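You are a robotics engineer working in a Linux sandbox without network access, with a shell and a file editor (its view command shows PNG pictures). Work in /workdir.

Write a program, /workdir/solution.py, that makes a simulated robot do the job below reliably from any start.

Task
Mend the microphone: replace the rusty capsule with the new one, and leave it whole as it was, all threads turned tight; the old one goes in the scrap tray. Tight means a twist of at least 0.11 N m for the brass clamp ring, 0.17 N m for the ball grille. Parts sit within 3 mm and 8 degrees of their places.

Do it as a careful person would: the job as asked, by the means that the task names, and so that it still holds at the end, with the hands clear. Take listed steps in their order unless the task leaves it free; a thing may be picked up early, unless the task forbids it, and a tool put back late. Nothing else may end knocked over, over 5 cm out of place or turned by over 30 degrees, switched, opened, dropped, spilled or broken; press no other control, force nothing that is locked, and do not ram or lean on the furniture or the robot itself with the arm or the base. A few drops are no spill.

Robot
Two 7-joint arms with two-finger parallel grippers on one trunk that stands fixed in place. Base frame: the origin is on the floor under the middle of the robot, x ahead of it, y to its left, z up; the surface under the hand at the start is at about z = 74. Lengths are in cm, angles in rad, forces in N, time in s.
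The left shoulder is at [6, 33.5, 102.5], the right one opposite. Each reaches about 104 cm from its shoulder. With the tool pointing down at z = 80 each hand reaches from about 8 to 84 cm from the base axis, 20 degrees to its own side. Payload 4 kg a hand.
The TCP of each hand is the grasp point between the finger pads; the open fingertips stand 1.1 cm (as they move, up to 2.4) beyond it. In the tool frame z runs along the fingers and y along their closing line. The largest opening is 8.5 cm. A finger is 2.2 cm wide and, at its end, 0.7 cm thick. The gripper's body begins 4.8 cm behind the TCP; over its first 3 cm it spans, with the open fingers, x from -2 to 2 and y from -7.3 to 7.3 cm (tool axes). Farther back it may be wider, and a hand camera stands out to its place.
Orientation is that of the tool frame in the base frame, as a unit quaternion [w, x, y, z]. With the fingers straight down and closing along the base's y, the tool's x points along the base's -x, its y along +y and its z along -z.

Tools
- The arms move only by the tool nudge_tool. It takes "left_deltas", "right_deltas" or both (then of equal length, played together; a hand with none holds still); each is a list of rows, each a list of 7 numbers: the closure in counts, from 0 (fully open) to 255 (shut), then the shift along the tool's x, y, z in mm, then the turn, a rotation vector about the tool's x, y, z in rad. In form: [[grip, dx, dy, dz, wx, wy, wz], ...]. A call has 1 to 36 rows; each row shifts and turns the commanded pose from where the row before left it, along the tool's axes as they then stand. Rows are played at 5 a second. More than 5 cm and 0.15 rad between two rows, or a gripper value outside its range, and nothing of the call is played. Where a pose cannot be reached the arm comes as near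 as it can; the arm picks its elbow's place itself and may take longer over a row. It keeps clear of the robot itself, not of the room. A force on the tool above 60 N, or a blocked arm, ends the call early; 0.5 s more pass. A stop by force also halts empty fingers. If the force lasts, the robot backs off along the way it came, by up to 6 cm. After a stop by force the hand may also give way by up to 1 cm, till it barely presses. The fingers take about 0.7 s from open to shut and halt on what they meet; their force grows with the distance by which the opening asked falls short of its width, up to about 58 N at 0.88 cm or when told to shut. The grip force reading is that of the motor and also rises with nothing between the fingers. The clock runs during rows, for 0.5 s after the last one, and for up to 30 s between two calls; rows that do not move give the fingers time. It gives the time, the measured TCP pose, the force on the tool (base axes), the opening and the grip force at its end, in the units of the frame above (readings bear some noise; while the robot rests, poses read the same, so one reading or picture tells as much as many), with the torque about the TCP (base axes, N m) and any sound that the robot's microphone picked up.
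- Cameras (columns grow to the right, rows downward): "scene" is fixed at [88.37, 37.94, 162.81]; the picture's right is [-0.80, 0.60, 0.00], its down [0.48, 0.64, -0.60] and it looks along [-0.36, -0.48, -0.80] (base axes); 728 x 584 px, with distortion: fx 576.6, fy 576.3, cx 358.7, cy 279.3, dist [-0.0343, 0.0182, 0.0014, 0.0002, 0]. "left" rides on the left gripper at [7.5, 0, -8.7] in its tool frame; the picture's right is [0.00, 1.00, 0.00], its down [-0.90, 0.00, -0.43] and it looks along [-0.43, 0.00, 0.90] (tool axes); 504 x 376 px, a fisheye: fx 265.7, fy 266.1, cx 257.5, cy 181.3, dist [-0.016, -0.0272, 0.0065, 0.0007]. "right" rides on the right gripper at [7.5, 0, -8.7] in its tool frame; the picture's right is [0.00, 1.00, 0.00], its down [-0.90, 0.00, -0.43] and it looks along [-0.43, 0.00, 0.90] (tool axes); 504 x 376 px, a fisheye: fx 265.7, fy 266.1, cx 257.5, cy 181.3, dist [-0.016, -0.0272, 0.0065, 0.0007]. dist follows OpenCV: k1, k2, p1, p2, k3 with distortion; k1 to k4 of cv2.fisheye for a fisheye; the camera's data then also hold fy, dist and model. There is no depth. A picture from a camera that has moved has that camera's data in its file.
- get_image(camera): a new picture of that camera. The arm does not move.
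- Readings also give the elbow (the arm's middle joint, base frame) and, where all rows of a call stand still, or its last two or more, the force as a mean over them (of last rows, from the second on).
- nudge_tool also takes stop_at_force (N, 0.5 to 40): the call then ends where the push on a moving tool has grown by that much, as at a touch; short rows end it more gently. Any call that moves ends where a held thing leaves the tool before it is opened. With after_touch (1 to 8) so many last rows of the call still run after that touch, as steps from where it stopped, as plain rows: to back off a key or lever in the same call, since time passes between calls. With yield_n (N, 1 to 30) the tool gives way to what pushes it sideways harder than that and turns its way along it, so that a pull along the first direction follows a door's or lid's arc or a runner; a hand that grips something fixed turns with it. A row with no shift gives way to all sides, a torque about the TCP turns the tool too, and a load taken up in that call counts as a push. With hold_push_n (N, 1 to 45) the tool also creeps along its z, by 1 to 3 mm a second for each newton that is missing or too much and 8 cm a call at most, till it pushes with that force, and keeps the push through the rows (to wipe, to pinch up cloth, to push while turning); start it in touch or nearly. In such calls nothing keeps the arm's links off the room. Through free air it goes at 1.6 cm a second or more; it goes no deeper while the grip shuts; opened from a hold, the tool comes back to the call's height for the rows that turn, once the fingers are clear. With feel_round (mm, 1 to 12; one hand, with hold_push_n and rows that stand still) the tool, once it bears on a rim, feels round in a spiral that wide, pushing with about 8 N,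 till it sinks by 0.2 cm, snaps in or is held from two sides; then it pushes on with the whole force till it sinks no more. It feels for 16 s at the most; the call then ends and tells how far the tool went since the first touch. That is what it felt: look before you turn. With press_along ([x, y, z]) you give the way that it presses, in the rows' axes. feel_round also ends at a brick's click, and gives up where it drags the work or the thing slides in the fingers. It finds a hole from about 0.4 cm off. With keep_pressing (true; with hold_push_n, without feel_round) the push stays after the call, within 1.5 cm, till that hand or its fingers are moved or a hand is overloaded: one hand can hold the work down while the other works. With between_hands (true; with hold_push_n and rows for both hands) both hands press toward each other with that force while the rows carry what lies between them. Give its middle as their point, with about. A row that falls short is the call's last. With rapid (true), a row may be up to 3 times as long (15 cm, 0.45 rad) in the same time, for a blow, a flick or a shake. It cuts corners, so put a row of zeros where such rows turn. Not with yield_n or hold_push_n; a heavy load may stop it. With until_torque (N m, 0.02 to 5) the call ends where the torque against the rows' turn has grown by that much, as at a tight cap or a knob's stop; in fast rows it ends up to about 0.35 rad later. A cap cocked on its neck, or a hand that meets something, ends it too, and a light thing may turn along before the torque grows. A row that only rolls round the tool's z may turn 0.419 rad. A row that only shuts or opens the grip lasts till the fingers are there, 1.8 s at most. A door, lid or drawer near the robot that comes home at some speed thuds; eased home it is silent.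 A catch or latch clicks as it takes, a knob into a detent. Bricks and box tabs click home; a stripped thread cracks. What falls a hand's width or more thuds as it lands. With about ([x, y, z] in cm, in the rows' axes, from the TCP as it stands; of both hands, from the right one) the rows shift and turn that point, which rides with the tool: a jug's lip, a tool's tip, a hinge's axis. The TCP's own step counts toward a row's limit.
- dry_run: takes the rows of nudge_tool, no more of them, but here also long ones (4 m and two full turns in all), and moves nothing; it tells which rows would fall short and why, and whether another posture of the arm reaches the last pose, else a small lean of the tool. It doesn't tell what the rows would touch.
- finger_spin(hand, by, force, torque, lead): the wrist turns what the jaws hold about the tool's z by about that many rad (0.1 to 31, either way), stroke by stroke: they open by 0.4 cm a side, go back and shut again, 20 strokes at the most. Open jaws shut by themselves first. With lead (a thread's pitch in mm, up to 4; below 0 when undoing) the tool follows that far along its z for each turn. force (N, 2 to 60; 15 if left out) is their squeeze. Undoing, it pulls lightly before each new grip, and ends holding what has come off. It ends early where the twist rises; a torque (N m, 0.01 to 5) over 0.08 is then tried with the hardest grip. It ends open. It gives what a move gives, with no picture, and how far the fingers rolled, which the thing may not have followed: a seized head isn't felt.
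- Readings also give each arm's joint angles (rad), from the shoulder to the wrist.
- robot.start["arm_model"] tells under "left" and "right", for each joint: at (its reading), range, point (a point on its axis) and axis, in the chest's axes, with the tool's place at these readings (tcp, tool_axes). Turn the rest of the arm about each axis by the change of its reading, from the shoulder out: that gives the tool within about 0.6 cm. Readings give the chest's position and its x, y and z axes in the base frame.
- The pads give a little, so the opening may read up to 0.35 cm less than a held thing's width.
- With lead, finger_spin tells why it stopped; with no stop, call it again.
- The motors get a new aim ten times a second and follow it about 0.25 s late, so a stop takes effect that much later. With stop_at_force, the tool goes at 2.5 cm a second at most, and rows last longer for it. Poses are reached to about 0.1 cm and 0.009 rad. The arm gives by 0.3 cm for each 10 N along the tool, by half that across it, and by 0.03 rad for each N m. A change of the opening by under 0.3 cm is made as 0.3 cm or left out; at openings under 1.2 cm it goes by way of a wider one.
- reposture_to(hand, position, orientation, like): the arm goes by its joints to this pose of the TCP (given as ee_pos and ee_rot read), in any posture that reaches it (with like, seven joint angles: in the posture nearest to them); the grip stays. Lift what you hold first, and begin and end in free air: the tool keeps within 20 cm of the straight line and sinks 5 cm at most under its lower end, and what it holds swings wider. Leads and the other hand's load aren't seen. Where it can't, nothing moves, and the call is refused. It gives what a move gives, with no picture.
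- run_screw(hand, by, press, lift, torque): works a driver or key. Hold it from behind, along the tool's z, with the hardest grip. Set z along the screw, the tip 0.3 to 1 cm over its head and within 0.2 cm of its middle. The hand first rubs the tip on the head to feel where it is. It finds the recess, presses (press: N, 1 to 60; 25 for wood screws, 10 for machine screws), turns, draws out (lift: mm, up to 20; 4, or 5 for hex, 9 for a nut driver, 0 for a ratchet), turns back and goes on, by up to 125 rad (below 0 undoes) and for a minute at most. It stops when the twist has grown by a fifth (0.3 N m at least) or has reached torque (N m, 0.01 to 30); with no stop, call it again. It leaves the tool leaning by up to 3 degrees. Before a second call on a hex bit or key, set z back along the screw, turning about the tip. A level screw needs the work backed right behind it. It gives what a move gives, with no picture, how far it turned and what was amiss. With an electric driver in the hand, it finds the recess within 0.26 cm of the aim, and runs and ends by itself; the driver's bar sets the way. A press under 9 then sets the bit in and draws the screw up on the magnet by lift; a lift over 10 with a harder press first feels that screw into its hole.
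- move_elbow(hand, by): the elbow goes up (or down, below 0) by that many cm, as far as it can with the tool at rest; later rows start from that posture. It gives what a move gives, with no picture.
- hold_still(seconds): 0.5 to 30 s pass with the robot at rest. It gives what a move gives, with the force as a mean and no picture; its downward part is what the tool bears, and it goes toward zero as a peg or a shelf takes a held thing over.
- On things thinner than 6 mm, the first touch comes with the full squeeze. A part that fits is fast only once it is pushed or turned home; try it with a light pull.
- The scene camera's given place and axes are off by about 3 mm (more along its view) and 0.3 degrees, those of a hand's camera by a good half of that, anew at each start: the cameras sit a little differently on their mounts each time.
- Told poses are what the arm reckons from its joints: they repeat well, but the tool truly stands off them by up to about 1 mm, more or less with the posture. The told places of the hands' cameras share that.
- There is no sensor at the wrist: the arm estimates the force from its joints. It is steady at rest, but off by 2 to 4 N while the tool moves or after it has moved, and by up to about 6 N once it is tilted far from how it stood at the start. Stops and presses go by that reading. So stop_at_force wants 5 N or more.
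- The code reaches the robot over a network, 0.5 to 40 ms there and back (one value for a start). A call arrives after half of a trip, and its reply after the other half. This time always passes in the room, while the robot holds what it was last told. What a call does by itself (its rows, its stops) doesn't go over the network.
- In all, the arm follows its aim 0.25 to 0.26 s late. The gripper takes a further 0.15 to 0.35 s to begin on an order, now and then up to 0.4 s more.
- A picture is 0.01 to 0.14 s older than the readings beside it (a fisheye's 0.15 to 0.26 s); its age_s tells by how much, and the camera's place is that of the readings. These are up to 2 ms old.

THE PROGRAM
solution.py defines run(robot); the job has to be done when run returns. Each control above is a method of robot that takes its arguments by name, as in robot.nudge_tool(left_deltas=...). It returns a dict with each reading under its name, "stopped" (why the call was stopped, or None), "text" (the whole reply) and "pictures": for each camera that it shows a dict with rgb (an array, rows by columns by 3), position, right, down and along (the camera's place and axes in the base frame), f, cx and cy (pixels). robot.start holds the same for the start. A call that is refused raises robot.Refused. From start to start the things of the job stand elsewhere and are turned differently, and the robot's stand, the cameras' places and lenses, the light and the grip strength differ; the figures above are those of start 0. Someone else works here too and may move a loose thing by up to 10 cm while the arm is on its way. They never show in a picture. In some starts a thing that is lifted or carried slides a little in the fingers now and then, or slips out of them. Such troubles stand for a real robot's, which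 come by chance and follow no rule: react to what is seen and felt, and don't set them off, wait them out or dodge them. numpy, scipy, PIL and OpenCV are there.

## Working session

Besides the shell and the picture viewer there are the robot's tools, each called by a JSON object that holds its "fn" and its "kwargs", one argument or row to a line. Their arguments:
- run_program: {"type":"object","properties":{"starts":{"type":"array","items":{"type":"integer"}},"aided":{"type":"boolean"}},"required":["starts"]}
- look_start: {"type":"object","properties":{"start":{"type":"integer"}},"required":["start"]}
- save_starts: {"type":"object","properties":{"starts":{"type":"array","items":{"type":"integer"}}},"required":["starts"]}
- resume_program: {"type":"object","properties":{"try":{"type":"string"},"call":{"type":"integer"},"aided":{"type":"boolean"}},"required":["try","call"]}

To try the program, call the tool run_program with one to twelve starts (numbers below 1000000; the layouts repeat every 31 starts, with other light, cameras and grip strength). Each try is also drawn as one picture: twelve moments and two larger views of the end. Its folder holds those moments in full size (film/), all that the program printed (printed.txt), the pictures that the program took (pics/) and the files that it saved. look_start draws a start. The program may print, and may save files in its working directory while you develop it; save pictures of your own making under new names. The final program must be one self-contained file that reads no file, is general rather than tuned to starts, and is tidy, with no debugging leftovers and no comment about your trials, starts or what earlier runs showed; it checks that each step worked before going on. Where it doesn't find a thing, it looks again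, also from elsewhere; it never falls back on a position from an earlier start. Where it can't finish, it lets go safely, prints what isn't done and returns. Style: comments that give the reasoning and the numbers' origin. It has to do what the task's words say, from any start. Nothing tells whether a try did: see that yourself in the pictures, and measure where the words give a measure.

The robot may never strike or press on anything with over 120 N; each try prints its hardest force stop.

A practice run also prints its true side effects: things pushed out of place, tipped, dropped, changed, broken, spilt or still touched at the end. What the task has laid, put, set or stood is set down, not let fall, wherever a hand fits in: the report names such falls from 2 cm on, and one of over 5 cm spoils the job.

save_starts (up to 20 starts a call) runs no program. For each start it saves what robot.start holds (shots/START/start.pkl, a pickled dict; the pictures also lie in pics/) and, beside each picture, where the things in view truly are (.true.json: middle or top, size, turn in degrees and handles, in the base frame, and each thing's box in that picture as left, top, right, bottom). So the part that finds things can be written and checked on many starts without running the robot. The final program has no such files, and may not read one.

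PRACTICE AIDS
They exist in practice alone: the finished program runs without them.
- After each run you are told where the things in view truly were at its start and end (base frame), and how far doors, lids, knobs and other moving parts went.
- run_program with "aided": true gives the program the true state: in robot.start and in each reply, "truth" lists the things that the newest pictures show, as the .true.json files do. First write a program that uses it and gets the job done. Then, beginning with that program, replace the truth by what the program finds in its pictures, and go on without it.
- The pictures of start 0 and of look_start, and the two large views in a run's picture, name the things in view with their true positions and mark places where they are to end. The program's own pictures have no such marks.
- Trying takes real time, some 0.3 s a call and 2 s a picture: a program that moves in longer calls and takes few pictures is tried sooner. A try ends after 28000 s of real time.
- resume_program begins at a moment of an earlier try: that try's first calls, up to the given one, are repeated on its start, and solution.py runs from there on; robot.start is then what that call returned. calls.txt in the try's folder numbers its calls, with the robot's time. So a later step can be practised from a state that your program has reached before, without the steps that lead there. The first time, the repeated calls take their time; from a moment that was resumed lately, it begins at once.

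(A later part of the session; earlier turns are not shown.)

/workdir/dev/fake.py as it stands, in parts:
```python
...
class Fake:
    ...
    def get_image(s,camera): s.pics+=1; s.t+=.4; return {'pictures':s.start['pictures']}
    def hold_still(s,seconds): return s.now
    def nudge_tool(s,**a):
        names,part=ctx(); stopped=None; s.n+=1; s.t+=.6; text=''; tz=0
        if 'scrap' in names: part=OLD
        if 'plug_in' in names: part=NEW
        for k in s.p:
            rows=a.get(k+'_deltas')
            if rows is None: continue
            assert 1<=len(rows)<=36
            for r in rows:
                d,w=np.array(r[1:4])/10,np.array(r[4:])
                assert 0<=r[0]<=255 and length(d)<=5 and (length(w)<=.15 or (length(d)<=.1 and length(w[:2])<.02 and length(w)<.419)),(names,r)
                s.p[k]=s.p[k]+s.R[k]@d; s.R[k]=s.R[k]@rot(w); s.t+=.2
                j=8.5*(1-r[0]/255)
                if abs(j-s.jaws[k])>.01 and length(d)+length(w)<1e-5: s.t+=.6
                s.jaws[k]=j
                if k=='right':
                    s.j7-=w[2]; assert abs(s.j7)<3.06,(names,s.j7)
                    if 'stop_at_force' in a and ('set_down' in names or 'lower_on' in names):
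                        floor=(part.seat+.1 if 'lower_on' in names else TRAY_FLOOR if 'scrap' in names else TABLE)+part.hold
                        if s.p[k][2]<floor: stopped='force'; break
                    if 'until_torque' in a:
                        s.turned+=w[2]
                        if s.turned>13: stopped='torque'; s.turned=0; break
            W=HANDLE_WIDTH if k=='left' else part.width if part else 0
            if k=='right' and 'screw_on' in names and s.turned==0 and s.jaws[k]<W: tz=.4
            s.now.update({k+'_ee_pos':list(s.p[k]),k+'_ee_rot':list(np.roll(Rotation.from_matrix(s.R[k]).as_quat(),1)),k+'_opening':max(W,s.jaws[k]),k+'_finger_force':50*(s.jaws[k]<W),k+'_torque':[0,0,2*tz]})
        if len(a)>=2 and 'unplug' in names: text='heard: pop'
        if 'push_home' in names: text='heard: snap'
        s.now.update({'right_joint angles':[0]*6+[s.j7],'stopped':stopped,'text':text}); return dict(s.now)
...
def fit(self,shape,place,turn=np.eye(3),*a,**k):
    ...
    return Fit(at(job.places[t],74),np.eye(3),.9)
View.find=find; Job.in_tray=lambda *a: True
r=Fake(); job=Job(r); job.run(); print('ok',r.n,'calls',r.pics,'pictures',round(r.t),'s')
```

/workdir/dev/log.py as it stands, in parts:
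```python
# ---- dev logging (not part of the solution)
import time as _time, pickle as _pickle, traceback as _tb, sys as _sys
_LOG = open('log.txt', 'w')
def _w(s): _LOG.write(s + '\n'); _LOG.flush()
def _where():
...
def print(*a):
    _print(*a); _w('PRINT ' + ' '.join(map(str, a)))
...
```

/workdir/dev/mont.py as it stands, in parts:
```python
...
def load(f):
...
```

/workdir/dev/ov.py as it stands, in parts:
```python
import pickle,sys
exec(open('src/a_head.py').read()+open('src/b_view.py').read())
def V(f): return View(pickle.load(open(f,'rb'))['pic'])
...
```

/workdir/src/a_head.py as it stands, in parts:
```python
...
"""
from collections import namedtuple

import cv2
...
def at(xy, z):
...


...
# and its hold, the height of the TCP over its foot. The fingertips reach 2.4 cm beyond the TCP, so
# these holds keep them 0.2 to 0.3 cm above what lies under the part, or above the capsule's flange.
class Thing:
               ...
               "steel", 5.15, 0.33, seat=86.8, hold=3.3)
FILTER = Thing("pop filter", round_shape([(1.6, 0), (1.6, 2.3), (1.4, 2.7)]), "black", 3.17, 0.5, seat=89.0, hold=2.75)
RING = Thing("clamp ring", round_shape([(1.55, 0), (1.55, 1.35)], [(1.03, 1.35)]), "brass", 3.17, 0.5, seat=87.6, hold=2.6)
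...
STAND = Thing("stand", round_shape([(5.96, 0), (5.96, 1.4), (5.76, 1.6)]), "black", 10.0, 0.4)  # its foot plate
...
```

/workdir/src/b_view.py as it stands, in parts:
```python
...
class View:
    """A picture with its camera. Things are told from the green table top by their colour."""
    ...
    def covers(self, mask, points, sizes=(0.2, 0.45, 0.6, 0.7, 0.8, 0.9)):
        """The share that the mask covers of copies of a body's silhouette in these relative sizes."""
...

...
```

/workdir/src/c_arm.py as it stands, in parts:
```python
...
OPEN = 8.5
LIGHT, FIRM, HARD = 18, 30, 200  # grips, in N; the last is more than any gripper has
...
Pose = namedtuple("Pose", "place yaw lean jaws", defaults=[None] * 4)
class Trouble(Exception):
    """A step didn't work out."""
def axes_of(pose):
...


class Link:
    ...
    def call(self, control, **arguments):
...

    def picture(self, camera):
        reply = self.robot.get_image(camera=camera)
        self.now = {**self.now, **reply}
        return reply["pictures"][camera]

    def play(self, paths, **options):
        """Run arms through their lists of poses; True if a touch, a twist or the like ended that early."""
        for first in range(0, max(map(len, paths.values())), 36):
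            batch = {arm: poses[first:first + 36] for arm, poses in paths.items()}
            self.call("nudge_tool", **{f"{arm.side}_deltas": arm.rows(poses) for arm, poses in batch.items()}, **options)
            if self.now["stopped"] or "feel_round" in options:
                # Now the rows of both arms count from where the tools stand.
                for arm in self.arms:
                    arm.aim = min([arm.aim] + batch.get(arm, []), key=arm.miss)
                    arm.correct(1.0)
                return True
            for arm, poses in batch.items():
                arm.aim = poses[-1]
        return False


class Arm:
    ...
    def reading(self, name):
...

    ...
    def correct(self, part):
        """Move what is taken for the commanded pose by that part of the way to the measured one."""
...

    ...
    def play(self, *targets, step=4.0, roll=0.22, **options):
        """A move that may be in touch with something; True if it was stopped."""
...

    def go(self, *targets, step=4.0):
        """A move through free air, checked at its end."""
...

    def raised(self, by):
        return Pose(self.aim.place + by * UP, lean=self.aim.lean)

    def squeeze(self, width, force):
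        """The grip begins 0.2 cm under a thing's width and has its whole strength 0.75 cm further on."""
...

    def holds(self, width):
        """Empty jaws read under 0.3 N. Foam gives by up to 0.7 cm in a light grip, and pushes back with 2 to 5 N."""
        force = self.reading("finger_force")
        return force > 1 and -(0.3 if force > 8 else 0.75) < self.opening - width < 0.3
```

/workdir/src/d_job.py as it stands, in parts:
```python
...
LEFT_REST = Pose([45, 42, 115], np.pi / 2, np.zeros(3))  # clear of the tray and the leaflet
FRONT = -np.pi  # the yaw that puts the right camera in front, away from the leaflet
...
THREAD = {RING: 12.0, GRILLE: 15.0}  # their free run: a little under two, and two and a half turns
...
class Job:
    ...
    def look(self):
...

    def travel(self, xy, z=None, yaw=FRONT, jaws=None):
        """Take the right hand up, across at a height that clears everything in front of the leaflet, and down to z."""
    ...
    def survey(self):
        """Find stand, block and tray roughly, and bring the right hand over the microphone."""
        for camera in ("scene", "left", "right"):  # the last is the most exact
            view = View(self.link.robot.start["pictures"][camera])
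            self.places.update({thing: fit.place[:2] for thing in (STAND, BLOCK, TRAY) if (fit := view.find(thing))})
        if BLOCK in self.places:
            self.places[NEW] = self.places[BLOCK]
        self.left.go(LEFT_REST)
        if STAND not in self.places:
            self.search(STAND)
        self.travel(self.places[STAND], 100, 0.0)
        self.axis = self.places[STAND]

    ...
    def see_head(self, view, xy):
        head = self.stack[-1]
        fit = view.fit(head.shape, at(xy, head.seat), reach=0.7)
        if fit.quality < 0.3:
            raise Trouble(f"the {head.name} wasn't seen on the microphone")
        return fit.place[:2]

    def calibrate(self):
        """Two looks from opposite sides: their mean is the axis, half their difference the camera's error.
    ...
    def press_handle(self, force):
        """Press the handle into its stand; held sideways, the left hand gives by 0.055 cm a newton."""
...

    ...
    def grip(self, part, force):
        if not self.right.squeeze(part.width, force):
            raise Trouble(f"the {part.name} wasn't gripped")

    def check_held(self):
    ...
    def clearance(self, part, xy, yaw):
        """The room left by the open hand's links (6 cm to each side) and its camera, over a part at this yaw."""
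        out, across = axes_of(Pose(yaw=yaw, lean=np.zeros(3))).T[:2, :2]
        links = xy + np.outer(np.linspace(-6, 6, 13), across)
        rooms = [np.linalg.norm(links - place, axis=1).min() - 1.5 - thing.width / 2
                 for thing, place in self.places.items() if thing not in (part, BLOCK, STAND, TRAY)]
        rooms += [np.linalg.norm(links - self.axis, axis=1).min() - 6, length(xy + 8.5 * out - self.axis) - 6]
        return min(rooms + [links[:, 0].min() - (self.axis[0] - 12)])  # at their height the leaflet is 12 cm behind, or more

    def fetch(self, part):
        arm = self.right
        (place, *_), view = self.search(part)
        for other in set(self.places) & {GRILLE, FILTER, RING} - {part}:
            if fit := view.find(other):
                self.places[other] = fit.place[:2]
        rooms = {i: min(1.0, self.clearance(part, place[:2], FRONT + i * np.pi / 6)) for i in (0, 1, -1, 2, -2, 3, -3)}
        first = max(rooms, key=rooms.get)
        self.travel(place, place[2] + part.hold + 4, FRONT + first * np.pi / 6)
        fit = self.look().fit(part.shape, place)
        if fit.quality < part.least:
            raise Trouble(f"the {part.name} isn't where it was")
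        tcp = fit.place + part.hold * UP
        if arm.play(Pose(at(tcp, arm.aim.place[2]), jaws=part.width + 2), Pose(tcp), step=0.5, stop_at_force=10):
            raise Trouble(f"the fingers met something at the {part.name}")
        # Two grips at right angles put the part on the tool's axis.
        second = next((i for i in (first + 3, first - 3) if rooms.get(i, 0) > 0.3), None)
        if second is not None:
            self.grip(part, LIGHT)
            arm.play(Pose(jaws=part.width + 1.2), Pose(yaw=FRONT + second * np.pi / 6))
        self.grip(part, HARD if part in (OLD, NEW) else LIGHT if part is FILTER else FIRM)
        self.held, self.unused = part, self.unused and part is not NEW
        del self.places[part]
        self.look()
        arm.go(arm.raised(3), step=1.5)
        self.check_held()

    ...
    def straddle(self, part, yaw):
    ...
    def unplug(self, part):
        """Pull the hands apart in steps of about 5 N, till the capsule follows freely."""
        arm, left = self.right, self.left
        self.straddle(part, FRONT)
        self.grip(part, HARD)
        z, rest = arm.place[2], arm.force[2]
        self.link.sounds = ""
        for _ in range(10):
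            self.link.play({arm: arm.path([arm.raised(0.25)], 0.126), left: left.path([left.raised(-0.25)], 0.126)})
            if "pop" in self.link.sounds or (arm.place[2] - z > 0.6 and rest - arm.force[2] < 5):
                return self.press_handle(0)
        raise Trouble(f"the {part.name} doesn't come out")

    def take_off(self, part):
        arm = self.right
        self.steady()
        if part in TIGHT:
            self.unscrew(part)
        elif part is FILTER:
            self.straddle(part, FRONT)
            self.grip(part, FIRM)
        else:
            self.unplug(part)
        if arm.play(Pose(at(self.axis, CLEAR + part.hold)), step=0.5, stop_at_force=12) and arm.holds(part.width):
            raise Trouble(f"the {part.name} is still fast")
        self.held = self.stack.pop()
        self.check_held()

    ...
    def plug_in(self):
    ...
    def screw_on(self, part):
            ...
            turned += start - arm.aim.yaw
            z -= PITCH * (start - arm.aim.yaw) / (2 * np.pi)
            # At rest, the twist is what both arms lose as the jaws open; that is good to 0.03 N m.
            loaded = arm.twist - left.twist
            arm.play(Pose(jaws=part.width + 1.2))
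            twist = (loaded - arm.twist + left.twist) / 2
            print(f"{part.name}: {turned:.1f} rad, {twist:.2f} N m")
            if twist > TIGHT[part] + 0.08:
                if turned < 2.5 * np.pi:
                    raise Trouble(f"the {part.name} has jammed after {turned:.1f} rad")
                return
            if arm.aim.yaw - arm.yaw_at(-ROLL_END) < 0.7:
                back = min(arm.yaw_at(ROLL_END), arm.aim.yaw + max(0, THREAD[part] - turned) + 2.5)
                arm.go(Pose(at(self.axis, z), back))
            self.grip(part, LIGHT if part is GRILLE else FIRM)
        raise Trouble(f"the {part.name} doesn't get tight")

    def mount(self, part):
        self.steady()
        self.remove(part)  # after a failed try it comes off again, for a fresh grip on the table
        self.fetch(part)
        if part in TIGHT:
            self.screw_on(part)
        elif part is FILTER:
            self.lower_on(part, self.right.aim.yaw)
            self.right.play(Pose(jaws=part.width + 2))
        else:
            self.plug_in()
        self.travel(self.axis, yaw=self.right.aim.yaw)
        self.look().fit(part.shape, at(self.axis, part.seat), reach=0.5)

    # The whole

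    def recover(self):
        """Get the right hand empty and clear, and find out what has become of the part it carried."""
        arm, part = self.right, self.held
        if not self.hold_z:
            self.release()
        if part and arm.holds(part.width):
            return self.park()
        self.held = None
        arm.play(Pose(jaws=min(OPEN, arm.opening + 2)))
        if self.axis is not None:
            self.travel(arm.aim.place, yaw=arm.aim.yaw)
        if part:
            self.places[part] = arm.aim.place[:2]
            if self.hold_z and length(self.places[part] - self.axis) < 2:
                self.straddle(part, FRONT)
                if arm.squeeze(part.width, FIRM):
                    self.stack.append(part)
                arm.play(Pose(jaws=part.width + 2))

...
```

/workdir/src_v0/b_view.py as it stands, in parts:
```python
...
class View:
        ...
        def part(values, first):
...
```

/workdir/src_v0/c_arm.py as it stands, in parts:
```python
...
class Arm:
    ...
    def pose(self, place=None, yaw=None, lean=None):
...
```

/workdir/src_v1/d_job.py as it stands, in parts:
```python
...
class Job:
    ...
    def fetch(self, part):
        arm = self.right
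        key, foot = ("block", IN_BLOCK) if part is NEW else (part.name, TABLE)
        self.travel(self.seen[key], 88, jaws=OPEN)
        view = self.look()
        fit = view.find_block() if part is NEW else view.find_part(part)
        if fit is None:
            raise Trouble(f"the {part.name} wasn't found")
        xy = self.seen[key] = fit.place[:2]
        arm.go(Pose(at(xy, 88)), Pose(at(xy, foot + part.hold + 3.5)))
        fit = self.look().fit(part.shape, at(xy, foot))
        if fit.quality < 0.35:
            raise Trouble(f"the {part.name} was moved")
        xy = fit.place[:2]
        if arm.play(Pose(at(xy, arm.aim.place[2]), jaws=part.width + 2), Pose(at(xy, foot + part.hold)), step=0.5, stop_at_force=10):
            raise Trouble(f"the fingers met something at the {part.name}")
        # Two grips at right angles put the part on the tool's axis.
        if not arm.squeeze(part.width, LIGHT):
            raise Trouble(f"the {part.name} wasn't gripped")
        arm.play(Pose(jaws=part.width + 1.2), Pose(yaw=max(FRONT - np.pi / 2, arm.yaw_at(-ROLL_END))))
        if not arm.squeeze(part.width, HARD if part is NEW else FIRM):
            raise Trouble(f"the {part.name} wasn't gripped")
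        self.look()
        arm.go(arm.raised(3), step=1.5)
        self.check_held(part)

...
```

```bash
cd /workdir && grep -h -B1 "fit mount" runs/025_start*/log.txt | grep -v "^--" | paste - - | awk '{print $4, $0}' | sed -E 's/#[0-9]+ PIC right [a-z:]+//; s/[A-Z]\[[^ ]* ?//g' | sort | cut -c1-140; grep -h "fit see_head" runs/025_start*/log.txt | awk '{print $5,$NF}' | sort | tr '\n' ' '
```

```text
mount:capsule  	     fit mount [ 59.06 -14.    87.5 ] -> [ 59.   -13.99  87.5 ] q=0.51
mount:capsule  	     fit mount [ 64.03 -13.94  87.5 ] -> [ 64.09 -13.94  87.5 ] q=0.60
mount:capsule  	     fit mount [59.02 -3.88 87.5 ] -> [59.07 -3.81 87.5 ] q=0.64
mount:capsule  	     fit mount [59.12 -4.   87.5 ] -> [59.14 -3.88 87.5 ] q=0.48
mount:capsule  	     fit mount [68.93 -8.99 87.5 ] -> [68.98 -9.06 87.5 ] q=0.66
mount:filter  	     fit mount [ 59.06 -14.    89.  ] -> [ 59.05 -13.89  89.  ] q=0.61
mount:filter  	     fit mount [ 64.03 -13.94  89.  ] -> [ 63.96 -13.91  89.  ] q=0.43
mount:filter  	     fit mount [59.02 -3.88 89.  ] -> [59.06 -3.78 89.  ] q=0.64
mount:filter  	     fit mount [59.12 -4.   89.  ] -> [59.12 -3.95 89.  ] q=0.64
mount:filter  	     fit mount [68.93 -8.99 89.  ] -> [68.94 -9.02 89.  ] q=0.73
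mount:grille  	     fit mount [ 59.06 -14.    86.8 ] -> [ 59.09 -14.02  86.8 ] q=0.46
mount:grille  	     fit mount [ 64.03 -13.94  86.8 ] -> [ 64.05 -13.93  86.8 ] q=0.32
mount:grille  	     fit mount [59.02 -3.88 86.8 ] -> [58.91 -3.82 86.8 ] q=0.37
mount:grille  	     fit mount [59.12 -4.   86.8 ] -> [59.13 -4.09 86.8 ] q=0.41
mount:grille  	     fit mount [68.93 -8.99 86.8 ] -> [68.88 -9.   86.8 ] q=0.38
mount:ring  	     fit mount [ 59.06 -14.    87.6 ] -> [ 58.53 -13.9   87.6 ] q=0.47
mount:ring  	     fit mount [ 64.03 -13.94  87.6 ] -> [ 63.96 -13.9   87.6 ] q=0.44
mount:ring  	     fit mount [59.02 -3.88 87.6 ] -> [58.91 -3.75 87.6 ] q=0.39
mount:ring  	     fit mount [59.12 -4.   87.6 ] -> [58.9  -3.87 87.6 ] q=0.39
mount:ring  	     fit mount [68.93 -8.99 87.6 ] -> [68.69 -8.76 87.6 ] q=0.35
-13.82 q=0.43 -13.9 q=0.37 -13.91 q=0.34 -13.92 q=0.47 -13.92 q=0.77 -13.92 q=0.78 -13.95 q=0.70 -14. q=0.70 -14.01 q=0.43 -14.01 q=0.44 -14.01 q=0.50 -14.02 q=0.64 -14.1 q=0.66 86.2 q=0.64 86.2 q=0.67 86.2 q=0.68 86.2 q=0.69 86.2 q=0.71 86.2 q=0.74 86.2 q=0.74 86.2 q=0.76 86.2 q=0.79 86.2] q=0.71 86.8 q=0.39 86.8 q=0.39 86.8 q=0.40 86.8 q=0.41 86.8 q=0.42 86.8 q=0.43 86.8 q=0.46 86.8 q=0.46 86.8 q=0.46 86.8 q=0.46 86.8 q=0.46 86.8 q=0.47 86.8 q=0.47 86.8 q=0.52 86.8 q=0.53 
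```

```bash
cd /workdir && cat > /tmp/t.py <<'E'
import glob
exec(open('dev/ov.py').read())
for f in sorted(glob.glob('runs/025_start1*/p*.pkl')):
    d=pickle.load(open(f,'rb'))
    if d['where'] in('mount:filter','mount:ring'):
        tcp=np.array(d['now']['right_ee_pos']); A=Rotation.from_quat(np.roll(d['now']['right_ee_rot'],-1)).as_matrix()
        v=View(d['pic'],tcp+A@d['camera'])
        print(f,d['where'],round(v.covers(v.colours['black'],FILTER.shape[0]+at(tcp,89)),2))
E
python3 /tmp/t.py
python3 - <<'E'
def rep(a,b):
    global s
    assert s.count(a)==1,a
    s=s.replace(a,b)
p='src/a_head.py'; s=open(p).read()
rep('from collections import namedtuple\n','import time\nfrom collections import namedtuple\n')
rep('seat=89.0, hold=2.75)','seat=89.0, hold=3.1)')
rep('''# these holds keep them 0.2 to 0.3 cm above what lies under the part, or above the capsule's flange.''',
'''# these holds keep them 0.2 cm over the ring's foot and the capsule's flange, and 0.7 cm over the foot
# of the filter, which sits on a ring of its own width.''')
open(p,'w').write(s)
p='src/c_arm.py'; s=open(p).read()
rep('''    def picture(self, camera):
        reply''','''    def picture(self, camera):
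        time.sleep(0.3)  # a picture is up to 0.26 s old, and has to show the arm at rest
        reply''')
rep("arm.aim = min([arm.aim] + batch.get(arm, []), key=arm.miss)","arm.aim = min(batch.get(arm) or [arm.aim], key=arm.miss)")
rep('''        """Empty jaws read under 0.3 N. Foam gives by up to 0.7 cm in a light grip, and pushes back with 2 to 5 N."""
        force = self.reading("finger_force")
        return force > 1 and -(0.3 if force > 8 else 0.75) < self.opening - width < 0.3
''','''        """Empty jaws read under 0.3 N and a rigid thing over 15; foam gives way, with about 7 N a cm."""
        force = self.reading("finger_force")
        return force > 1 and -(0.3 if force > 15 else 1.3) < self.opening - width < 0.3
''')
rep('''    def raised(self, by):''','''    def take_posture(self, pose, joints):
        """The start may have the shoulder flipped, with its first joint near the end of its range."""
        turn = np.roll(Rotation.from_matrix(axes_of(pose)).as_quat(), 1)
        self.link.call("reposture_to", hand=self.side, position=list(pose.place), orientation=turn.tolist(), like=joints)
        self.aim = pose._replace(place=np.array(pose.place, float), jaws=self.aim.jaws)
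        self.correct(1.0)

    def raised(self, by):''')
open(p,'w').write(s)
p='src/d_job.py'; s=open(p).read()
rep('''        self.left.go(LEFT_REST)
        if STAND''','''        self.left.take_posture(LEFT_REST, [-0.3, 0.2, -0.1, 1.3, 0.0, 1.65, 1.8])
        self.right.take_posture(Pose([43, -20, 116], 0.0, np.zeros(3)), [0.0, 0.3, -0.6, 1.3, 0.2, 1.65, 2.6])
        if STAND''')
rep('''        if not self.right.squeeze(part.width, force):
            raise Trouble(f"the {part.name} wasn't gripped")
''','''        # Foam may halt the fingers at the first touch and then give way; they follow it.
        gives = (0, 0.3, 0.6) if part is FILTER else (0,)
        if not any(self.right.squeeze(part.width - give, force) for give in gives):
            raise Trouble(f"the {part.name} wasn't gripped")
''')
rep('''            self.grip(part, LIGHT)
            arm.play(Pose(jaws=part.width + 1.2), Pose(yaw=FRONT''','''            arm.squeeze(part.width, LIGHT)
            arm.play(Pose(jaws=part.width + 1.2), Pose(yaw=FRONT''')
rep("links[:, 0].min() - (self.axis[0] - 12)])  # at their height the leaflet is 12 cm behind, or more","links[:, 0].min() - (self.axis[0] - 13.5)])  # the leaflet's face, at the links' height")
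rep('''            self.straddle(part, FRONT)
            self.grip(part, FIRM)
        else:''','''            self.press_handle(10)
            self.straddle(part, FRONT)
            self.grip(part, LIGHT)
        else:''')
rep("step=0.5, stop_at_force=12) and arm.holds(part.width):","step=0.5, stop_at_force=15) and arm.holds(part.width):")
rep('''        arm.play(Pose(jaws=min(OPEN, arm.opening + 2)))
''','''        arm.play(Pose(jaws=min(OPEN, arm.opening + 2)))
        if self.hold_z:
            self.press_handle(0)  # a pull may have lifted it
''')
rep('''            self.right.play(Pose(jaws=part.width + 2))
        else:
            self.plug_in()
        self.travel(self.axis, yaw=self.right.aim.yaw)
        self.look().fit(part.shape, at(self.axis, part.seat), reach=0.5)
''','''            self.right.play(Pose(jaws=part.width + 2))
            self.travel(self.axis, yaw=self.right.aim.yaw)
            view = self.look()
            if view.covers(view.colours[part.colour], part.shape[0] + at(self.axis, part.seat)) < 0.7:
                self.held = self.stack.pop()
                raise Trouble(f"the {part.name} hasn't stayed on")
        else:
            self.plug_in()
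''')
rep("if turned < 2.5 * np.pi:","if turned < THREAD[part] - np.pi:")
rep("if fit.quality < 0.3:","if fit.quality < 0.25:")
open(p,'w').write(s)
p='dev/fake.py'; s=open(p).read()
rep("    def hold_still(","""    def reposture_to(s,hand,position,orientation,like):
        s.p[hand]=np.array(position,float); s.R[hand]=Rotation.from_quat(np.roll(orientation,-1)).as_matrix()
        if hand=='right': s.j7=like[6]
        s.now.update({hand+'_ee_pos':list(position),hand+'_ee_rot':list(orientation),'right_joint angles':[0]*6+[s.j7]}); return dict(s.now)
    def hold_still(""")
rep("S=int(","time.sleep=lambda s:0\nS=int(")
rep("if s.turned>13:","if s.turned>THREAD[part]+.5:")
rep("Job.in_tray=lambda *a: True","Job.in_tray=lambda *a: True; _cov=View.covers; View.covers=lambda s,*a: 1. if sys._getframe(1).f_code.co_name=='mount' else _cov(s,*a)")
open(p,'w').write(s)
E
./mk.sh dev/log.py && timeout 600 python3 dev/fake.py 12 2>&1 | tail -4
cat > dev/stop.py <<'E'
def _steady(self):
    self.calibrate(); raise SystemExit
Job.steady = _steady
E
./mk.sh dev/log.py dev/stop.py
```

```text
runs/025_start101/p157.pkl mount:ring 0.08
runs/025_start101/p211.pkl mount:filter 1.0
runs/025_start103/p156.pkl mount:ring 0.18
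runs/025_start103/p189.pkl mount:filter 0.99
runs/025_start106/p151.pkl mount:ring 0.13
runs/025_start106/p168.pkl mount:filter 1.0
runs/025_start108/p148.pkl mount:ring 0.13
runs/025_start108/p166.pkl mount:filter 0.99
runs/025_start112/p167.pkl mount:ring 0.23
runs/025_start112/p195.pkl mount:filter 1.0
ball grille: 15.0 rad, 0.00 N m
ball grille: 15.7 rad, 0.40 N m
The microphone is mended.
ok 145 calls 37 pictures 363 s
```

{"fn": "run_program", "kwargs": {
  "starts": [117,120,14,18,5,13,20,6],
  "aided": true
}}

```text
start 117: the program ran to its end; ended at 23 s after 10 calls; force stops 0; side effects: none; picture: runs/026_start117/film.png
truly, at the start (base frame, cm): new capsule middle [73.3, -26.0, 76.7], turned 62.0 degrees; ball grille middle [69.0, -9.0, 89.7], turned 90.0 degrees; scrap tray top [70.8, 7.1, 74.4], turned 98.0 degrees; microphone leaflet middle [48.6, -21.1, 87.3], turned 87.0 degrees
truly, at the end (base frame, cm): new capsule middle [73.3, -26.0, 76.7], turned 62.0 degrees; ball grille middle [69.0, -9.0, 89.7], turned 90.0 degrees; scrap tray top [70.8, 7.1, 74.4], turned 98.0 degrees; microphone handle middle [69.0, -9.0, 82.0], turned 90.0 degrees; service stand middle [69.0, -9.0, 76.8], turned 90.0 degrees; scrap tray middle [70.8, 7.1, 75.2], turned 98.0 degrees; microphone leaflet middle [48.6, -21.1, 87.3], turned 87.0 degrees; capsule block middle [73.3, -26.0, 74.9], turned 62.0 degrees
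real 108 s, cpu 4 s

start 120: the program ran to its end; ended at 21 s after 10 calls; force stops 0; side effects: none; picture: runs/026_start120/film.png
truly, at the start (base frame, cm): new capsule middle [57.5, -28.4, 76.7], turned 68.0 degrees; ball grille middle [59.0, -9.0, 89.7], turned 90.0 degrees; scrap tray top [59.9, 7.9, 74.4], turned 78.0 degrees; microphone leaflet middle [40.6, -6.8, 87.3], turned 90.0 degrees; microphone handle middle [59.0, -9.0, 82.0], turned 90.0 degrees; scrap tray middle [59.9, 7.9, 75.2], turned 78.0 degrees
truly, at the end (base frame, cm): new capsule middle [57.5, -28.4, 76.7], turned 68.0 degrees; ball grille middle [59.0, -9.0, 89.7], turned 90.0 degrees; scrap tray top [59.9, 7.9, 74.4], turned 78.0 degrees; microphone handle middle [59.0, -9.0, 82.0], turned 90.0 degrees; service stand middle [59.0, -9.0, 76.8], turned 90.0 degrees; microphone leaflet middle [40.6, -6.8, 87.3], turned 90.0 degrees; scrap tray middle [59.9, 7.9, 75.2], turned 78.0 degrees; capsule block middle [57.5, -28.4, 74.9], turned 68.0 degrees
real 92 s, cpu 3 s

start 14: the program ran to its end; ended at 21 s after 10 calls; force stops 0; side effects: none; picture: runs/026_start14/film.png
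truly, at the start (base frame, cm): new capsule middle [57.8, -13.1, 76.7], turned 118.0 degrees; ball grille middle [59.0, 6.0, 89.7], turned 90.0 degrees; scrap tray top [62.5, 30.0, 74.4], turned 86.0 degrees; microphone leaflet middle [38.5, 11.8, 87.3], turned 81.0 degrees; microphone handle middle [59.0, 6.0, 82.0], turned 90.0 degrees
truly, at the end (base frame, cm): new capsule middle [57.8, -13.1, 76.7], turned 118.0 degrees; ball grille middle [59.0, 6.0, 89.7], turned 90.0 degrees; scrap tray top [62.5, 30.0, 74.4], turned 86.0 degrees; microphone handle middle [59.0, 6.0, 82.0], turned 90.0 degrees; service stand middle [59.0, 6.0, 76.8], turned 90.0 degrees; microphone leaflet middle [38.5, 11.8, 87.3], turned 81.0 degrees; capsule block middle [57.8, -13.1, 74.9], turned 118.0 degrees; scrap tray middle [62.5, 30.0, 75.2], turned 86.0 degrees
real 103 s, cpu 4 s

start 18: the program ran to its end; ended at 21 s after 10 calls; force stops 0; side effects: none; picture: runs/026_start18/film.png
truly, at the start (base frame, cm): new capsule middle [57.1, -10.9, 76.7], turned 87.0 degrees; ball grille middle [59.0, 6.0, 89.7], turned 90.0 degrees; scrap tray top [58.6, 28.0, 74.4], turned 120.0 degrees; microphone leaflet middle [37.3, 17.2, 87.3], turned 86.0 degrees; microphone handle middle [59.0, 6.0, 82.0], turned 90.0 degrees; capsule block middle [57.1, -10.9, 74.9], turned 87.0 degrees; service stand middle [59.0, 6.0, 76.8], turned 90.0 degrees
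truly, at the end (base frame, cm): new capsule middle [57.1, -10.9, 76.7], turned 87.0 degrees; ball grille middle [59.0, 6.0, 89.7], turned 90.0 degrees; scrap tray top [58.6, 28.0, 74.4], turned 120.0 degrees; microphone handle middle [59.0, 6.0, 82.0], turned 90.0 degrees; service stand middle [59.0, 6.0, 76.8], turned 90.0 degrees; capsule block middle [57.1, -10.9, 74.9], turned 87.0 degrees; microphone leaflet middle [37.3, 17.2, 87.3], turned 86.0 degrees; scrap tray middle [58.6, 28.0, 75.2], turned 120.0 degrees
real 91 s, cpu 4 s

start 5: the program ran to its end; ended at 20 s after 10 calls; force stops 0; side effects: none; picture: runs/026_start5/film.png
truly, at the start (base frame, cm): new capsule middle [63.8, -24.1, 76.7], turned 100.0 degrees; ball grille middle [59.0, -9.0, 89.7], turned 90.0 degrees; scrap tray top [59.5, 13.1, 74.4], turned 98.0 degrees; microphone leaflet middle [36.9, -10.4, 87.3], turned 97.0 degrees; microphone handle middle [59.0, -9.0, 82.0], turned 90.0 degrees
truly, at the end (base frame, cm): new capsule middle [63.8, -24.1, 76.7], turned 100.0 degrees; ball grille middle [59.0, -9.0, 89.7], turned 90.0 degrees; scrap tray top [59.5, 13.1, 74.4], turned 98.0 degrees; microphone handle middle [59.0, -9.0, 82.0], turned 90.0 degrees; service stand middle [59.0, -9.0, 76.8], turned 90.0 degrees; microphone leaflet middle [36.9, -10.4, 87.3], turned 97.0 degrees; capsule block middle [63.8, -24.1, 74.9], turned 100.0 degrees; scrap tray middle [59.5, 13.1, 75.2], turned 98.0 degrees
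real 97 s, cpu 4 s

start 13: the program ran to its end; ended at 18 s after 10 calls; force stops 0; side effects: none; picture: runs/026_start13/film.png
truly, at the start (base frame, cm): new capsule middle [61.2, -33.0, 76.7], turned 122.0 degrees; ball grille middle [64.0, -14.0, 89.7], turned 90.0 degrees; scrap tray top [64.4, 3.5, 74.4], turned 71.0 degrees; microphone leaflet middle [44.2, -4.4, 87.3], turned 83.0 degrees; microphone handle middle [64.0, -14.0, 82.0], turned 90.0 degrees; scrap tray middle [64.4, 3.5, 75.2], turned 71.0 degrees; capsule block middle [61.2, -33.0, 74.9], turned 122.0 degrees; service stand middle [64.0, -14.0, 76.8], turned 90.0 degrees
truly, at the end (base frame, cm): new capsule middle [61.2, -33.0, 76.7], turned 122.0 degrees; ball grille middle [64.0, -14.0, 89.7], turned 90.0 degrees; scrap tray top [64.4, 3.5, 74.4], turned 71.0 degrees; microphone handle middle [64.0, -14.0, 82.0], turned 90.0 degrees; service stand middle [64.0, -14.0, 76.8], turned 90.0 degrees; microphone leaflet middle [44.2, -4.4, 87.3], turned 83.0 degrees; scrap tray middle [64.4, 3.5, 75.2], turned 71.0 degrees; capsule block middle [61.2, -33.0, 74.9], turned 122.0 degrees
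real 77 s, cpu 4 s

start 20: the program ran to its end; ended at 18 s after 10 calls; force stops 0; side effects: none; picture: runs/026_start20/film.png
truly, at the start (base frame, cm): new capsule middle [72.5, -26.1, 76.7], turned 56.0 degrees; ball grille middle [69.0, -14.0, 89.7], turned 90.0 degrees; scrap tray top [63.6, 2.3, 74.4], turned 84.0 degrees; microphone leaflet middle [45.6, -16.5, 87.3], turned 94.0 degrees; microphone handle middle [69.0, -14.0, 82.0], turned 90.0 degrees; scrap tray middle [63.6, 2.3, 75.2], turned 84.0 degrees
truly, at the end (base frame, cm): new capsule middle [72.5, -26.1, 76.7], turned 56.0 degrees; ball grille middle [69.0, -14.0, 89.7], turned 90.0 degrees; scrap tray top [63.6, 2.3, 74.4], turned 84.0 degrees; microphone handle middle [69.0, -14.0, 82.0], turned 90.0 degrees; service stand middle [69.0, -14.0, 76.8], turned 90.0 degrees; capsule block middle [72.5, -26.1, 74.9], turned 56.0 degrees; microphone leaflet middle [45.6, -16.5, 87.3], turned 94.0 degrees; scrap tray middle [63.6, 2.3, 75.2], turned 84.0 degrees
real 81 s, cpu 3 s

start 6: the program ran to its end; ended at 18 s after 10 calls; force stops 0; side effects: none; picture: runs/026_start6/film.png
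truly, at the start (base frame, cm): new capsule middle [61.8, -24.3, 76.7], turned 61.0 degrees; ball grille middle [59.0, -9.0, 89.7], turned 90.0 degrees; scrap tray top [62.1, 11.8, 74.4], turned 76.0 degrees; microphone leaflet middle [36.5, -5.1, 87.3], turned 79.0 degrees; microphone handle middle [59.0, -9.0, 82.0], turned 90.0 degrees; scrap tray middle [62.1, 11.8, 75.2], turned 76.0 degrees; capsule block middle [61.8, -24.3, 74.9], turned 61.0 degrees; service stand middle [59.0, -9.0, 76.8], turned 90.0 degrees
truly, at the end (base frame, cm): new capsule middle [61.8, -24.3, 76.7], turned 61.0 degrees; ball grille middle [59.0, -9.0, 89.7], turned 90.0 degrees; scrap tray top [62.1, 11.8, 74.4], turned 76.0 degrees; microphone handle middle [59.0, -9.0, 82.0], turned 90.0 degrees; service stand middle [59.0, -9.0, 76.8], turned 90.0 degrees; capsule block middle [61.8, -24.3, 74.9], turned 61.0 degrees; microphone leaflet middle [36.5, -5.1, 87.3], turned 79.0 degrees; scrap tray middle [62.1, 11.8, 75.2], turned 76.0 degrees
real 85 s, cpu 4 s
```

```bash
cd /workdir; for s in 117 120 14 18 5 13 20 6; do echo == $s; grep -E "^#[1-3] |calibrated|see_head|fit calib" runs/026_start$s/log.txt | cut -c1-150; python3 -c "
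import pickle,numpy as np
J=pickle.load(open('runs/026_start$s/joints.pk','rb'))['J']; print(np.round(J[1][2],2),np.round(J[1][3],2),np.round(J[-1][3],2))"; done
```

```text
== 117
#1 t=6.2 (24) survey R p=[37.7,-26.31,113.48] j7=2.29 f=[-1.6,0.6,0.4] tz=0.08 w=8.52 ff=0.0 Lz=115.02 Lfz=0.3 Ltz=-0.17
#2 t=12.5 (25) survey R p=[43.03,-20.03,116.01] j7=2.70 f=[-1.4,1.4,0.6] tz=0.1 w=8.52 ff=0.2 Lz=115.02 Lfz=0.5 Ltz=-0.19 TRUTH H[69.0,-9.0,82.0]y90t0
#3 t=15.9 (14) survey/travel R p=[68.82,-9.02,100.12] j7=2.71 f=[-2.1,0.8,0.2] tz=-0.03 w=8.52 ff=0.1 Lz=115.02 Lfz=0.1 Ltz=-0.16 TRUTH S[69.0,-9.0,76
     fit calibrate [68.84 -9.03 74.  ] -> [68.85 -9.02 73.67] q=0.69
     fit calibrate [69.22 -8.87 74.  ] -> [69.22 -8.88 73.62] q=0.74
     fit see_head [68.85 -9.02 86.8 ] -> [68.99 -8.95 86.8 ] q=0.48
     fit see_head [69.22 -8.88 86.8 ] -> [69.11 -8.98 86.8 ] q=0.38
     calibrated axis [69.05 -8.96] camera [ 7.44 -0.02 -9.06]
[-0.35  0.22 -0.15  1.28  0.03  1.65  1.77] [-0.05  0.22 -0.52  1.27  0.12  1.68  2.7 ] [ 0.4   1.02  0.15  0.53 -0.13  1.6  -0.32]
== 120
#1 t=5.4 (19) survey R p=[38.12,-25.65,115.54] j7=2.28 f=[0.7,-0.6,0.0] tz=0.0 w=8.52 ff=0.2 Lz=115.04 Lfz=-0.1 Ltz=0.24
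#2 t=11.8 (25) survey R p=[42.99,-20.0,116.0] j7=2.70 f=[0.2,0.3,0.5] tz=-0.08 w=8.52 ff=0.1 Lz=114.99 Lfz=0.0 Ltz=0.08 TRUTH B[57.5,-28.4,74.9]y68t0
#3 t=14.1 (10) survey/travel R p=[59.35,-8.87,99.99] j7=2.54 f=[-0.5,-0.1,1.3] tz=0.13 w=8.52 ff=0.0 Lz=115.0 Lfz=-0.5 Ltz=0.06 TRUTH S[59.0,-9.0,76.8
     fit calibrate [59.3  -8.94 74.  ] -> [59.31 -8.93 73.87] q=0.72
     fit calibrate [58.76 -8.82 74.  ] -> [58.74 -8.82 73.82] q=0.79
     fit see_head [59.31 -8.93 86.8 ] -> [59.42 -9.   86.8 ] q=0.57
     fit see_head [58.74 -8.82 86.8 ] -> [58.62 -8.91 86.8 ] q=0.42
     calibrated axis [59.02 -8.96] camera [ 7.9   0.05 -8.86]
[-0.27  0.21 -0.05  1.29  0.01  1.64  1.79] [-0.04  0.22 -0.51  1.27  0.11  1.67  2.7 ] [ 0.53  0.73  0.22  1.11 -0.16  1.31 -0.33]
== 14
#1 t=9.6 (37) survey R p=[36.89,-7.46,114.63] j7=2.45 f=[-1.7,0.7,0.7] tz=-0.01 w=8.5 ff=0.0 Lz=115.03 Lfz=0.8 Ltz=-0.05
#2 t=12.2 (12) survey R p=[42.98,-20.03,116.01] j7=2.69 f=[-3.1,1.6,0.1] tz=0.06 w=8.5 ff=0.1 Lz=115.04 Lfz=0.6 Ltz=-0.01 TRUTH B[57.8,-13.1,74.9]y118
#3 t=15.0 (11) survey/travel R p=[58.99,5.73,100.05] j7=2.40 f=[-2.8,0.1,0.7] tz=0.11 w=8.5 ff=0.0 Lz=115.04 Lfz=-0.4 Ltz=0.02 TRUTH S[59.0,6.0,76.8]y
     fit calibrate [58.97  5.98 74.  ] -> [58.98  5.98 73.78] q=0.76
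     fit calibrate [58.96  5.94 74.  ] -> [58.95  5.94 73.82] q=0.74
     fit see_head [58.98  5.98 86.8 ] -> [59.06  6.04 86.8 ] q=0.50
     fit see_head [58.95  5.94 86.8 ] -> [58.89  5.92 86.8 ] q=0.44
     calibrated axis [58.97  5.98] camera [ 7.58 -0.06 -8.9 ]
[-0.27  0.21 -0.05  1.29  0.02  1.64  1.79] [-0.06  0.23 -0.53  1.26  0.12  1.68  2.69] [ 0.65  0.96  0.06  0.65 -0.05  1.53 -0.61]
== 18
#1 t=10.0 (38) survey R p=[45.04,-9.03,110.32] j7=2.48 f=[-0.2,-0.9,0.5] tz=0.01 w=8.53 ff=0.1 Lz=114.97 Lfz=1.7 Ltz=0.09 TRUTH T[58.6,28.0,75.2]y120t
#2 t=11.7 (7) survey R p=[42.98,-20.01,115.99] j7=2.69 f=[0.1,-0.5,0.6] tz=0.05 w=8.53 ff=0.1 Lz=114.99 Lfz=1.1 Ltz=0.05
#3 t=14.4 (10) survey/travel R p=[58.57,6.36,100.1] j7=2.40 f=[0.7,0.0,1.9] tz=-0.04 w=8.53 ff=0.1 Lz=115.0 Lfz=1.5 Ltz=0.08
     fit calibrate [58.67  6.11 74.  ] -> [58.66  6.12 74.02] q=0.73
     fit calibrate [59.3   6.09 74.  ] -> [59.3   6.1  74.02] q=0.72
     fit see_head [58.66  6.12 86.8 ] -> [58.75  6.12 86.8 ] q=0.52
     fit see_head [59.3  6.1 86.8] -> [59.17  6.04 86.8 ] q=0.53
     calibrated axis [58.96  6.08] camera [ 7.29 -0.04 -8.68]
[-0.3   0.21 -0.09  1.29  0.02  1.64  1.78] [-0.06  0.23 -0.53  1.27  0.12  1.68  2.69] [ 0.65  0.95  0.06  0.67 -0.05  1.52 -0.62]
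== 5
#1 t=5.3 (17) survey R p=[38.7,-24.9,115.52] j7=2.26 f=[0.0,-0.2,-0.1] tz=-0.01 w=8.53 ff=0.1 Lz=115.0 Lfz=-0.5 Ltz=-0.03
#2 t=11.8 (28) survey R p=[43.02,-19.99,115.96] j7=2.70 f=[-0.9,1.1,-0.3] tz=-0.01 w=8.53 ff=0.0 Lz=114.97 Lfz=1.7 Ltz=-0.04
#3 t=13.9 (9) survey/travel R p=[58.7,-9.37,100.03] j7=2.52 f=[-1.5,-0.2,1.5] tz=0.12 w=8.53 ff=0.0 Lz=114.97 Lfz=0.5 Ltz=0.02 TRUTH S[59.0,-9.0,76.8]
     fit calibrate [58.83 -9.22 74.  ] -> [58.84 -9.22 73.8 ] q=0.78
     fit calibrate [59.07 -8.81 74.  ] -> [59.06 -8.8  73.8 ] q=0.74
     fit see_head [58.84 -9.22 86.8 ] -> [59.01 -9.14 86.8 ] q=0.48
     fit see_head [59.06 -8.8  86.8 ] -> [58.91 -8.89 86.8 ] q=0.44
     calibrated axis [58.96 -9.01] camera [ 7.55  0.13 -8.9 ]
[-0.29  0.21 -0.09  1.29  0.02  1.64  1.78] [-0.06  0.23 -0.52  1.27  0.11  1.68  2.7 ] [ 0.54  0.72  0.25  1.14 -0.17  1.3  -0.31]
== 13
#1 t=5.8 (20) survey R p=[47.27,-26.96,107.74] j7=2.42 f=[0.4,0.1,0.1] tz=-0.01 w=8.53 ff=0.1 Lz=115.03 Lfz=-1.8 Ltz=0.02
#2 t=8.8 (12) survey R p=[43.0,-19.96,116.03] j7=2.69 f=[0.4,0.5,0.4] tz=-0.07 w=8.53 ff=0.1 Lz=115.0 Lfz=-2.1 Ltz=0.15
#3 t=11.2 (9) survey/travel R p=[63.82,-14.01,100.07] j7=2.66 f=[0.0,0.1,1.1] tz=-0.03 w=8.53 ff=0.1 Lz=115.0 Lfz=-1.1 Ltz=0.0
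     fit calibrate [ 64.05 -13.86  74.  ] -> [ 64.06 -13.87  73.66] q=0.74
     fit calibrate [ 64.17 -14.09  74.  ] -> [ 64.16 -14.09  73.68] q=0.76
     fit see_head [ 64.06 -13.87  86.8 ] -> [ 64.14 -13.87  86.8 ] q=0.49
     fit see_head [ 64.16 -14.09  86.8 ] -> [ 64.07 -14.02  86.8 ] q=0.44
     calibrated axis [ 64.1  -13.94] camera [ 7.54 -0.07 -9.03]
[-0.26  0.21 -0.04  1.29  0.01  1.64  1.8 ] [-0.06  0.23 -0.54  1.26  0.12  1.68  2.69] [ 0.41  0.8   0.22  0.97 -0.16  1.38 -0.22]
== 20
#1 t=5.5 (17) survey R p=[38.6,-25.02,113.83] j7=2.42 f=[-0.2,-0.1,0.1] tz=0.01 w=8.51 ff=0.1 Lz=115.05 Lfz=2.7 Ltz=0.02
#2 t=9.0 (14) survey R p=[43.04,-19.98,116.02] j7=2.69 f=[0.7,0.1,0.4] tz=-0.06 w=8.51 ff=0.1 Lz=115.05 Lfz=-0.2 Ltz=0.03
#3 t=11.7 (10) survey/travel R p=[68.77,-14.16,99.96] j7=2.75 f=[-0.3,0.5,-0.4] tz=-0.15 w=8.51 ff=0.0 Lz=115.04 Lfz=0.4 Ltz=0.02 TRUTH S[69.0,-14.0,7
     fit calibrate [ 68.82 -14.13  74.  ] -> [ 68.84 -14.13  73.63] q=0.78
     fit calibrate [ 69.15 -13.81  74.  ] -> [ 69.14 -13.8   73.64] q=0.77
     fit see_head [ 68.84 -14.13  86.8 ] -> [ 68.9  -14.15  86.8 ] q=0.52
     fit see_head [ 69.14 -13.8   86.8 ] -> [ 69.06 -13.86  86.8 ] q=0.53
     calibrated axis [ 68.98 -14.  ] camera [ 7.42  0.15 -9.07]
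[-0.3   0.21 -0.09  1.29  0.02  1.65  1.78] [-0.06  0.23 -0.53  1.26  0.11  1.68  2.69] [ 0.31  0.95  0.08  0.66 -0.07  1.53 -0.26]
== 6
#1 t=6.3 (22) survey R p=[44.85,-30.7,111.67] j7=2.59 f=[0.2,-0.8,-0.1] tz=0.03 w=8.52 ff=0.1 Lz=114.97 Lfz=-0.4 Ltz=0.26
#2 t=9.2 (13) survey R p=[42.98,-20.02,116.06] j7=2.69 f=[0.3,-1.2,-1.3] tz=-0.02 w=8.52 ff=0.1 Lz=114.98 Lfz=-0.6 Ltz=0.21
#3 t=11.5 (8) survey/travel R p=[58.95,-8.71,99.97] j7=2.52 f=[0.2,-1.6,-0.6] tz=0.15 w=8.52 ff=0.1 Lz=114.99 Lfz=0.0 Ltz=0.19
     fit calibrate [59.09 -8.83 74.  ] -> [59.1  -8.84 73.87] q=0.64
     fit calibrate [58.9  -9.16 74.  ] -> [58.89 -9.16 73.87] q=0.69
     fit see_head [59.1  -8.84 86.8 ] -> [59.19 -8.78 86.8 ] q=0.41
     fit see_head [58.89 -9.16 86.8 ] -> [58.84 -9.1  86.8 ] q=0.38
     calibrated axis [59.01 -8.94] camera [ 7.67 -0.16 -8.83]
[-0.33  0.22 -0.14  1.28  0.03  1.65  1.78] [-0.07  0.23 -0.54  1.26  0.12  1.68  2.69] [ 0.54  0.74  0.24  1.11 -0.16  1.31 -0.32]
```

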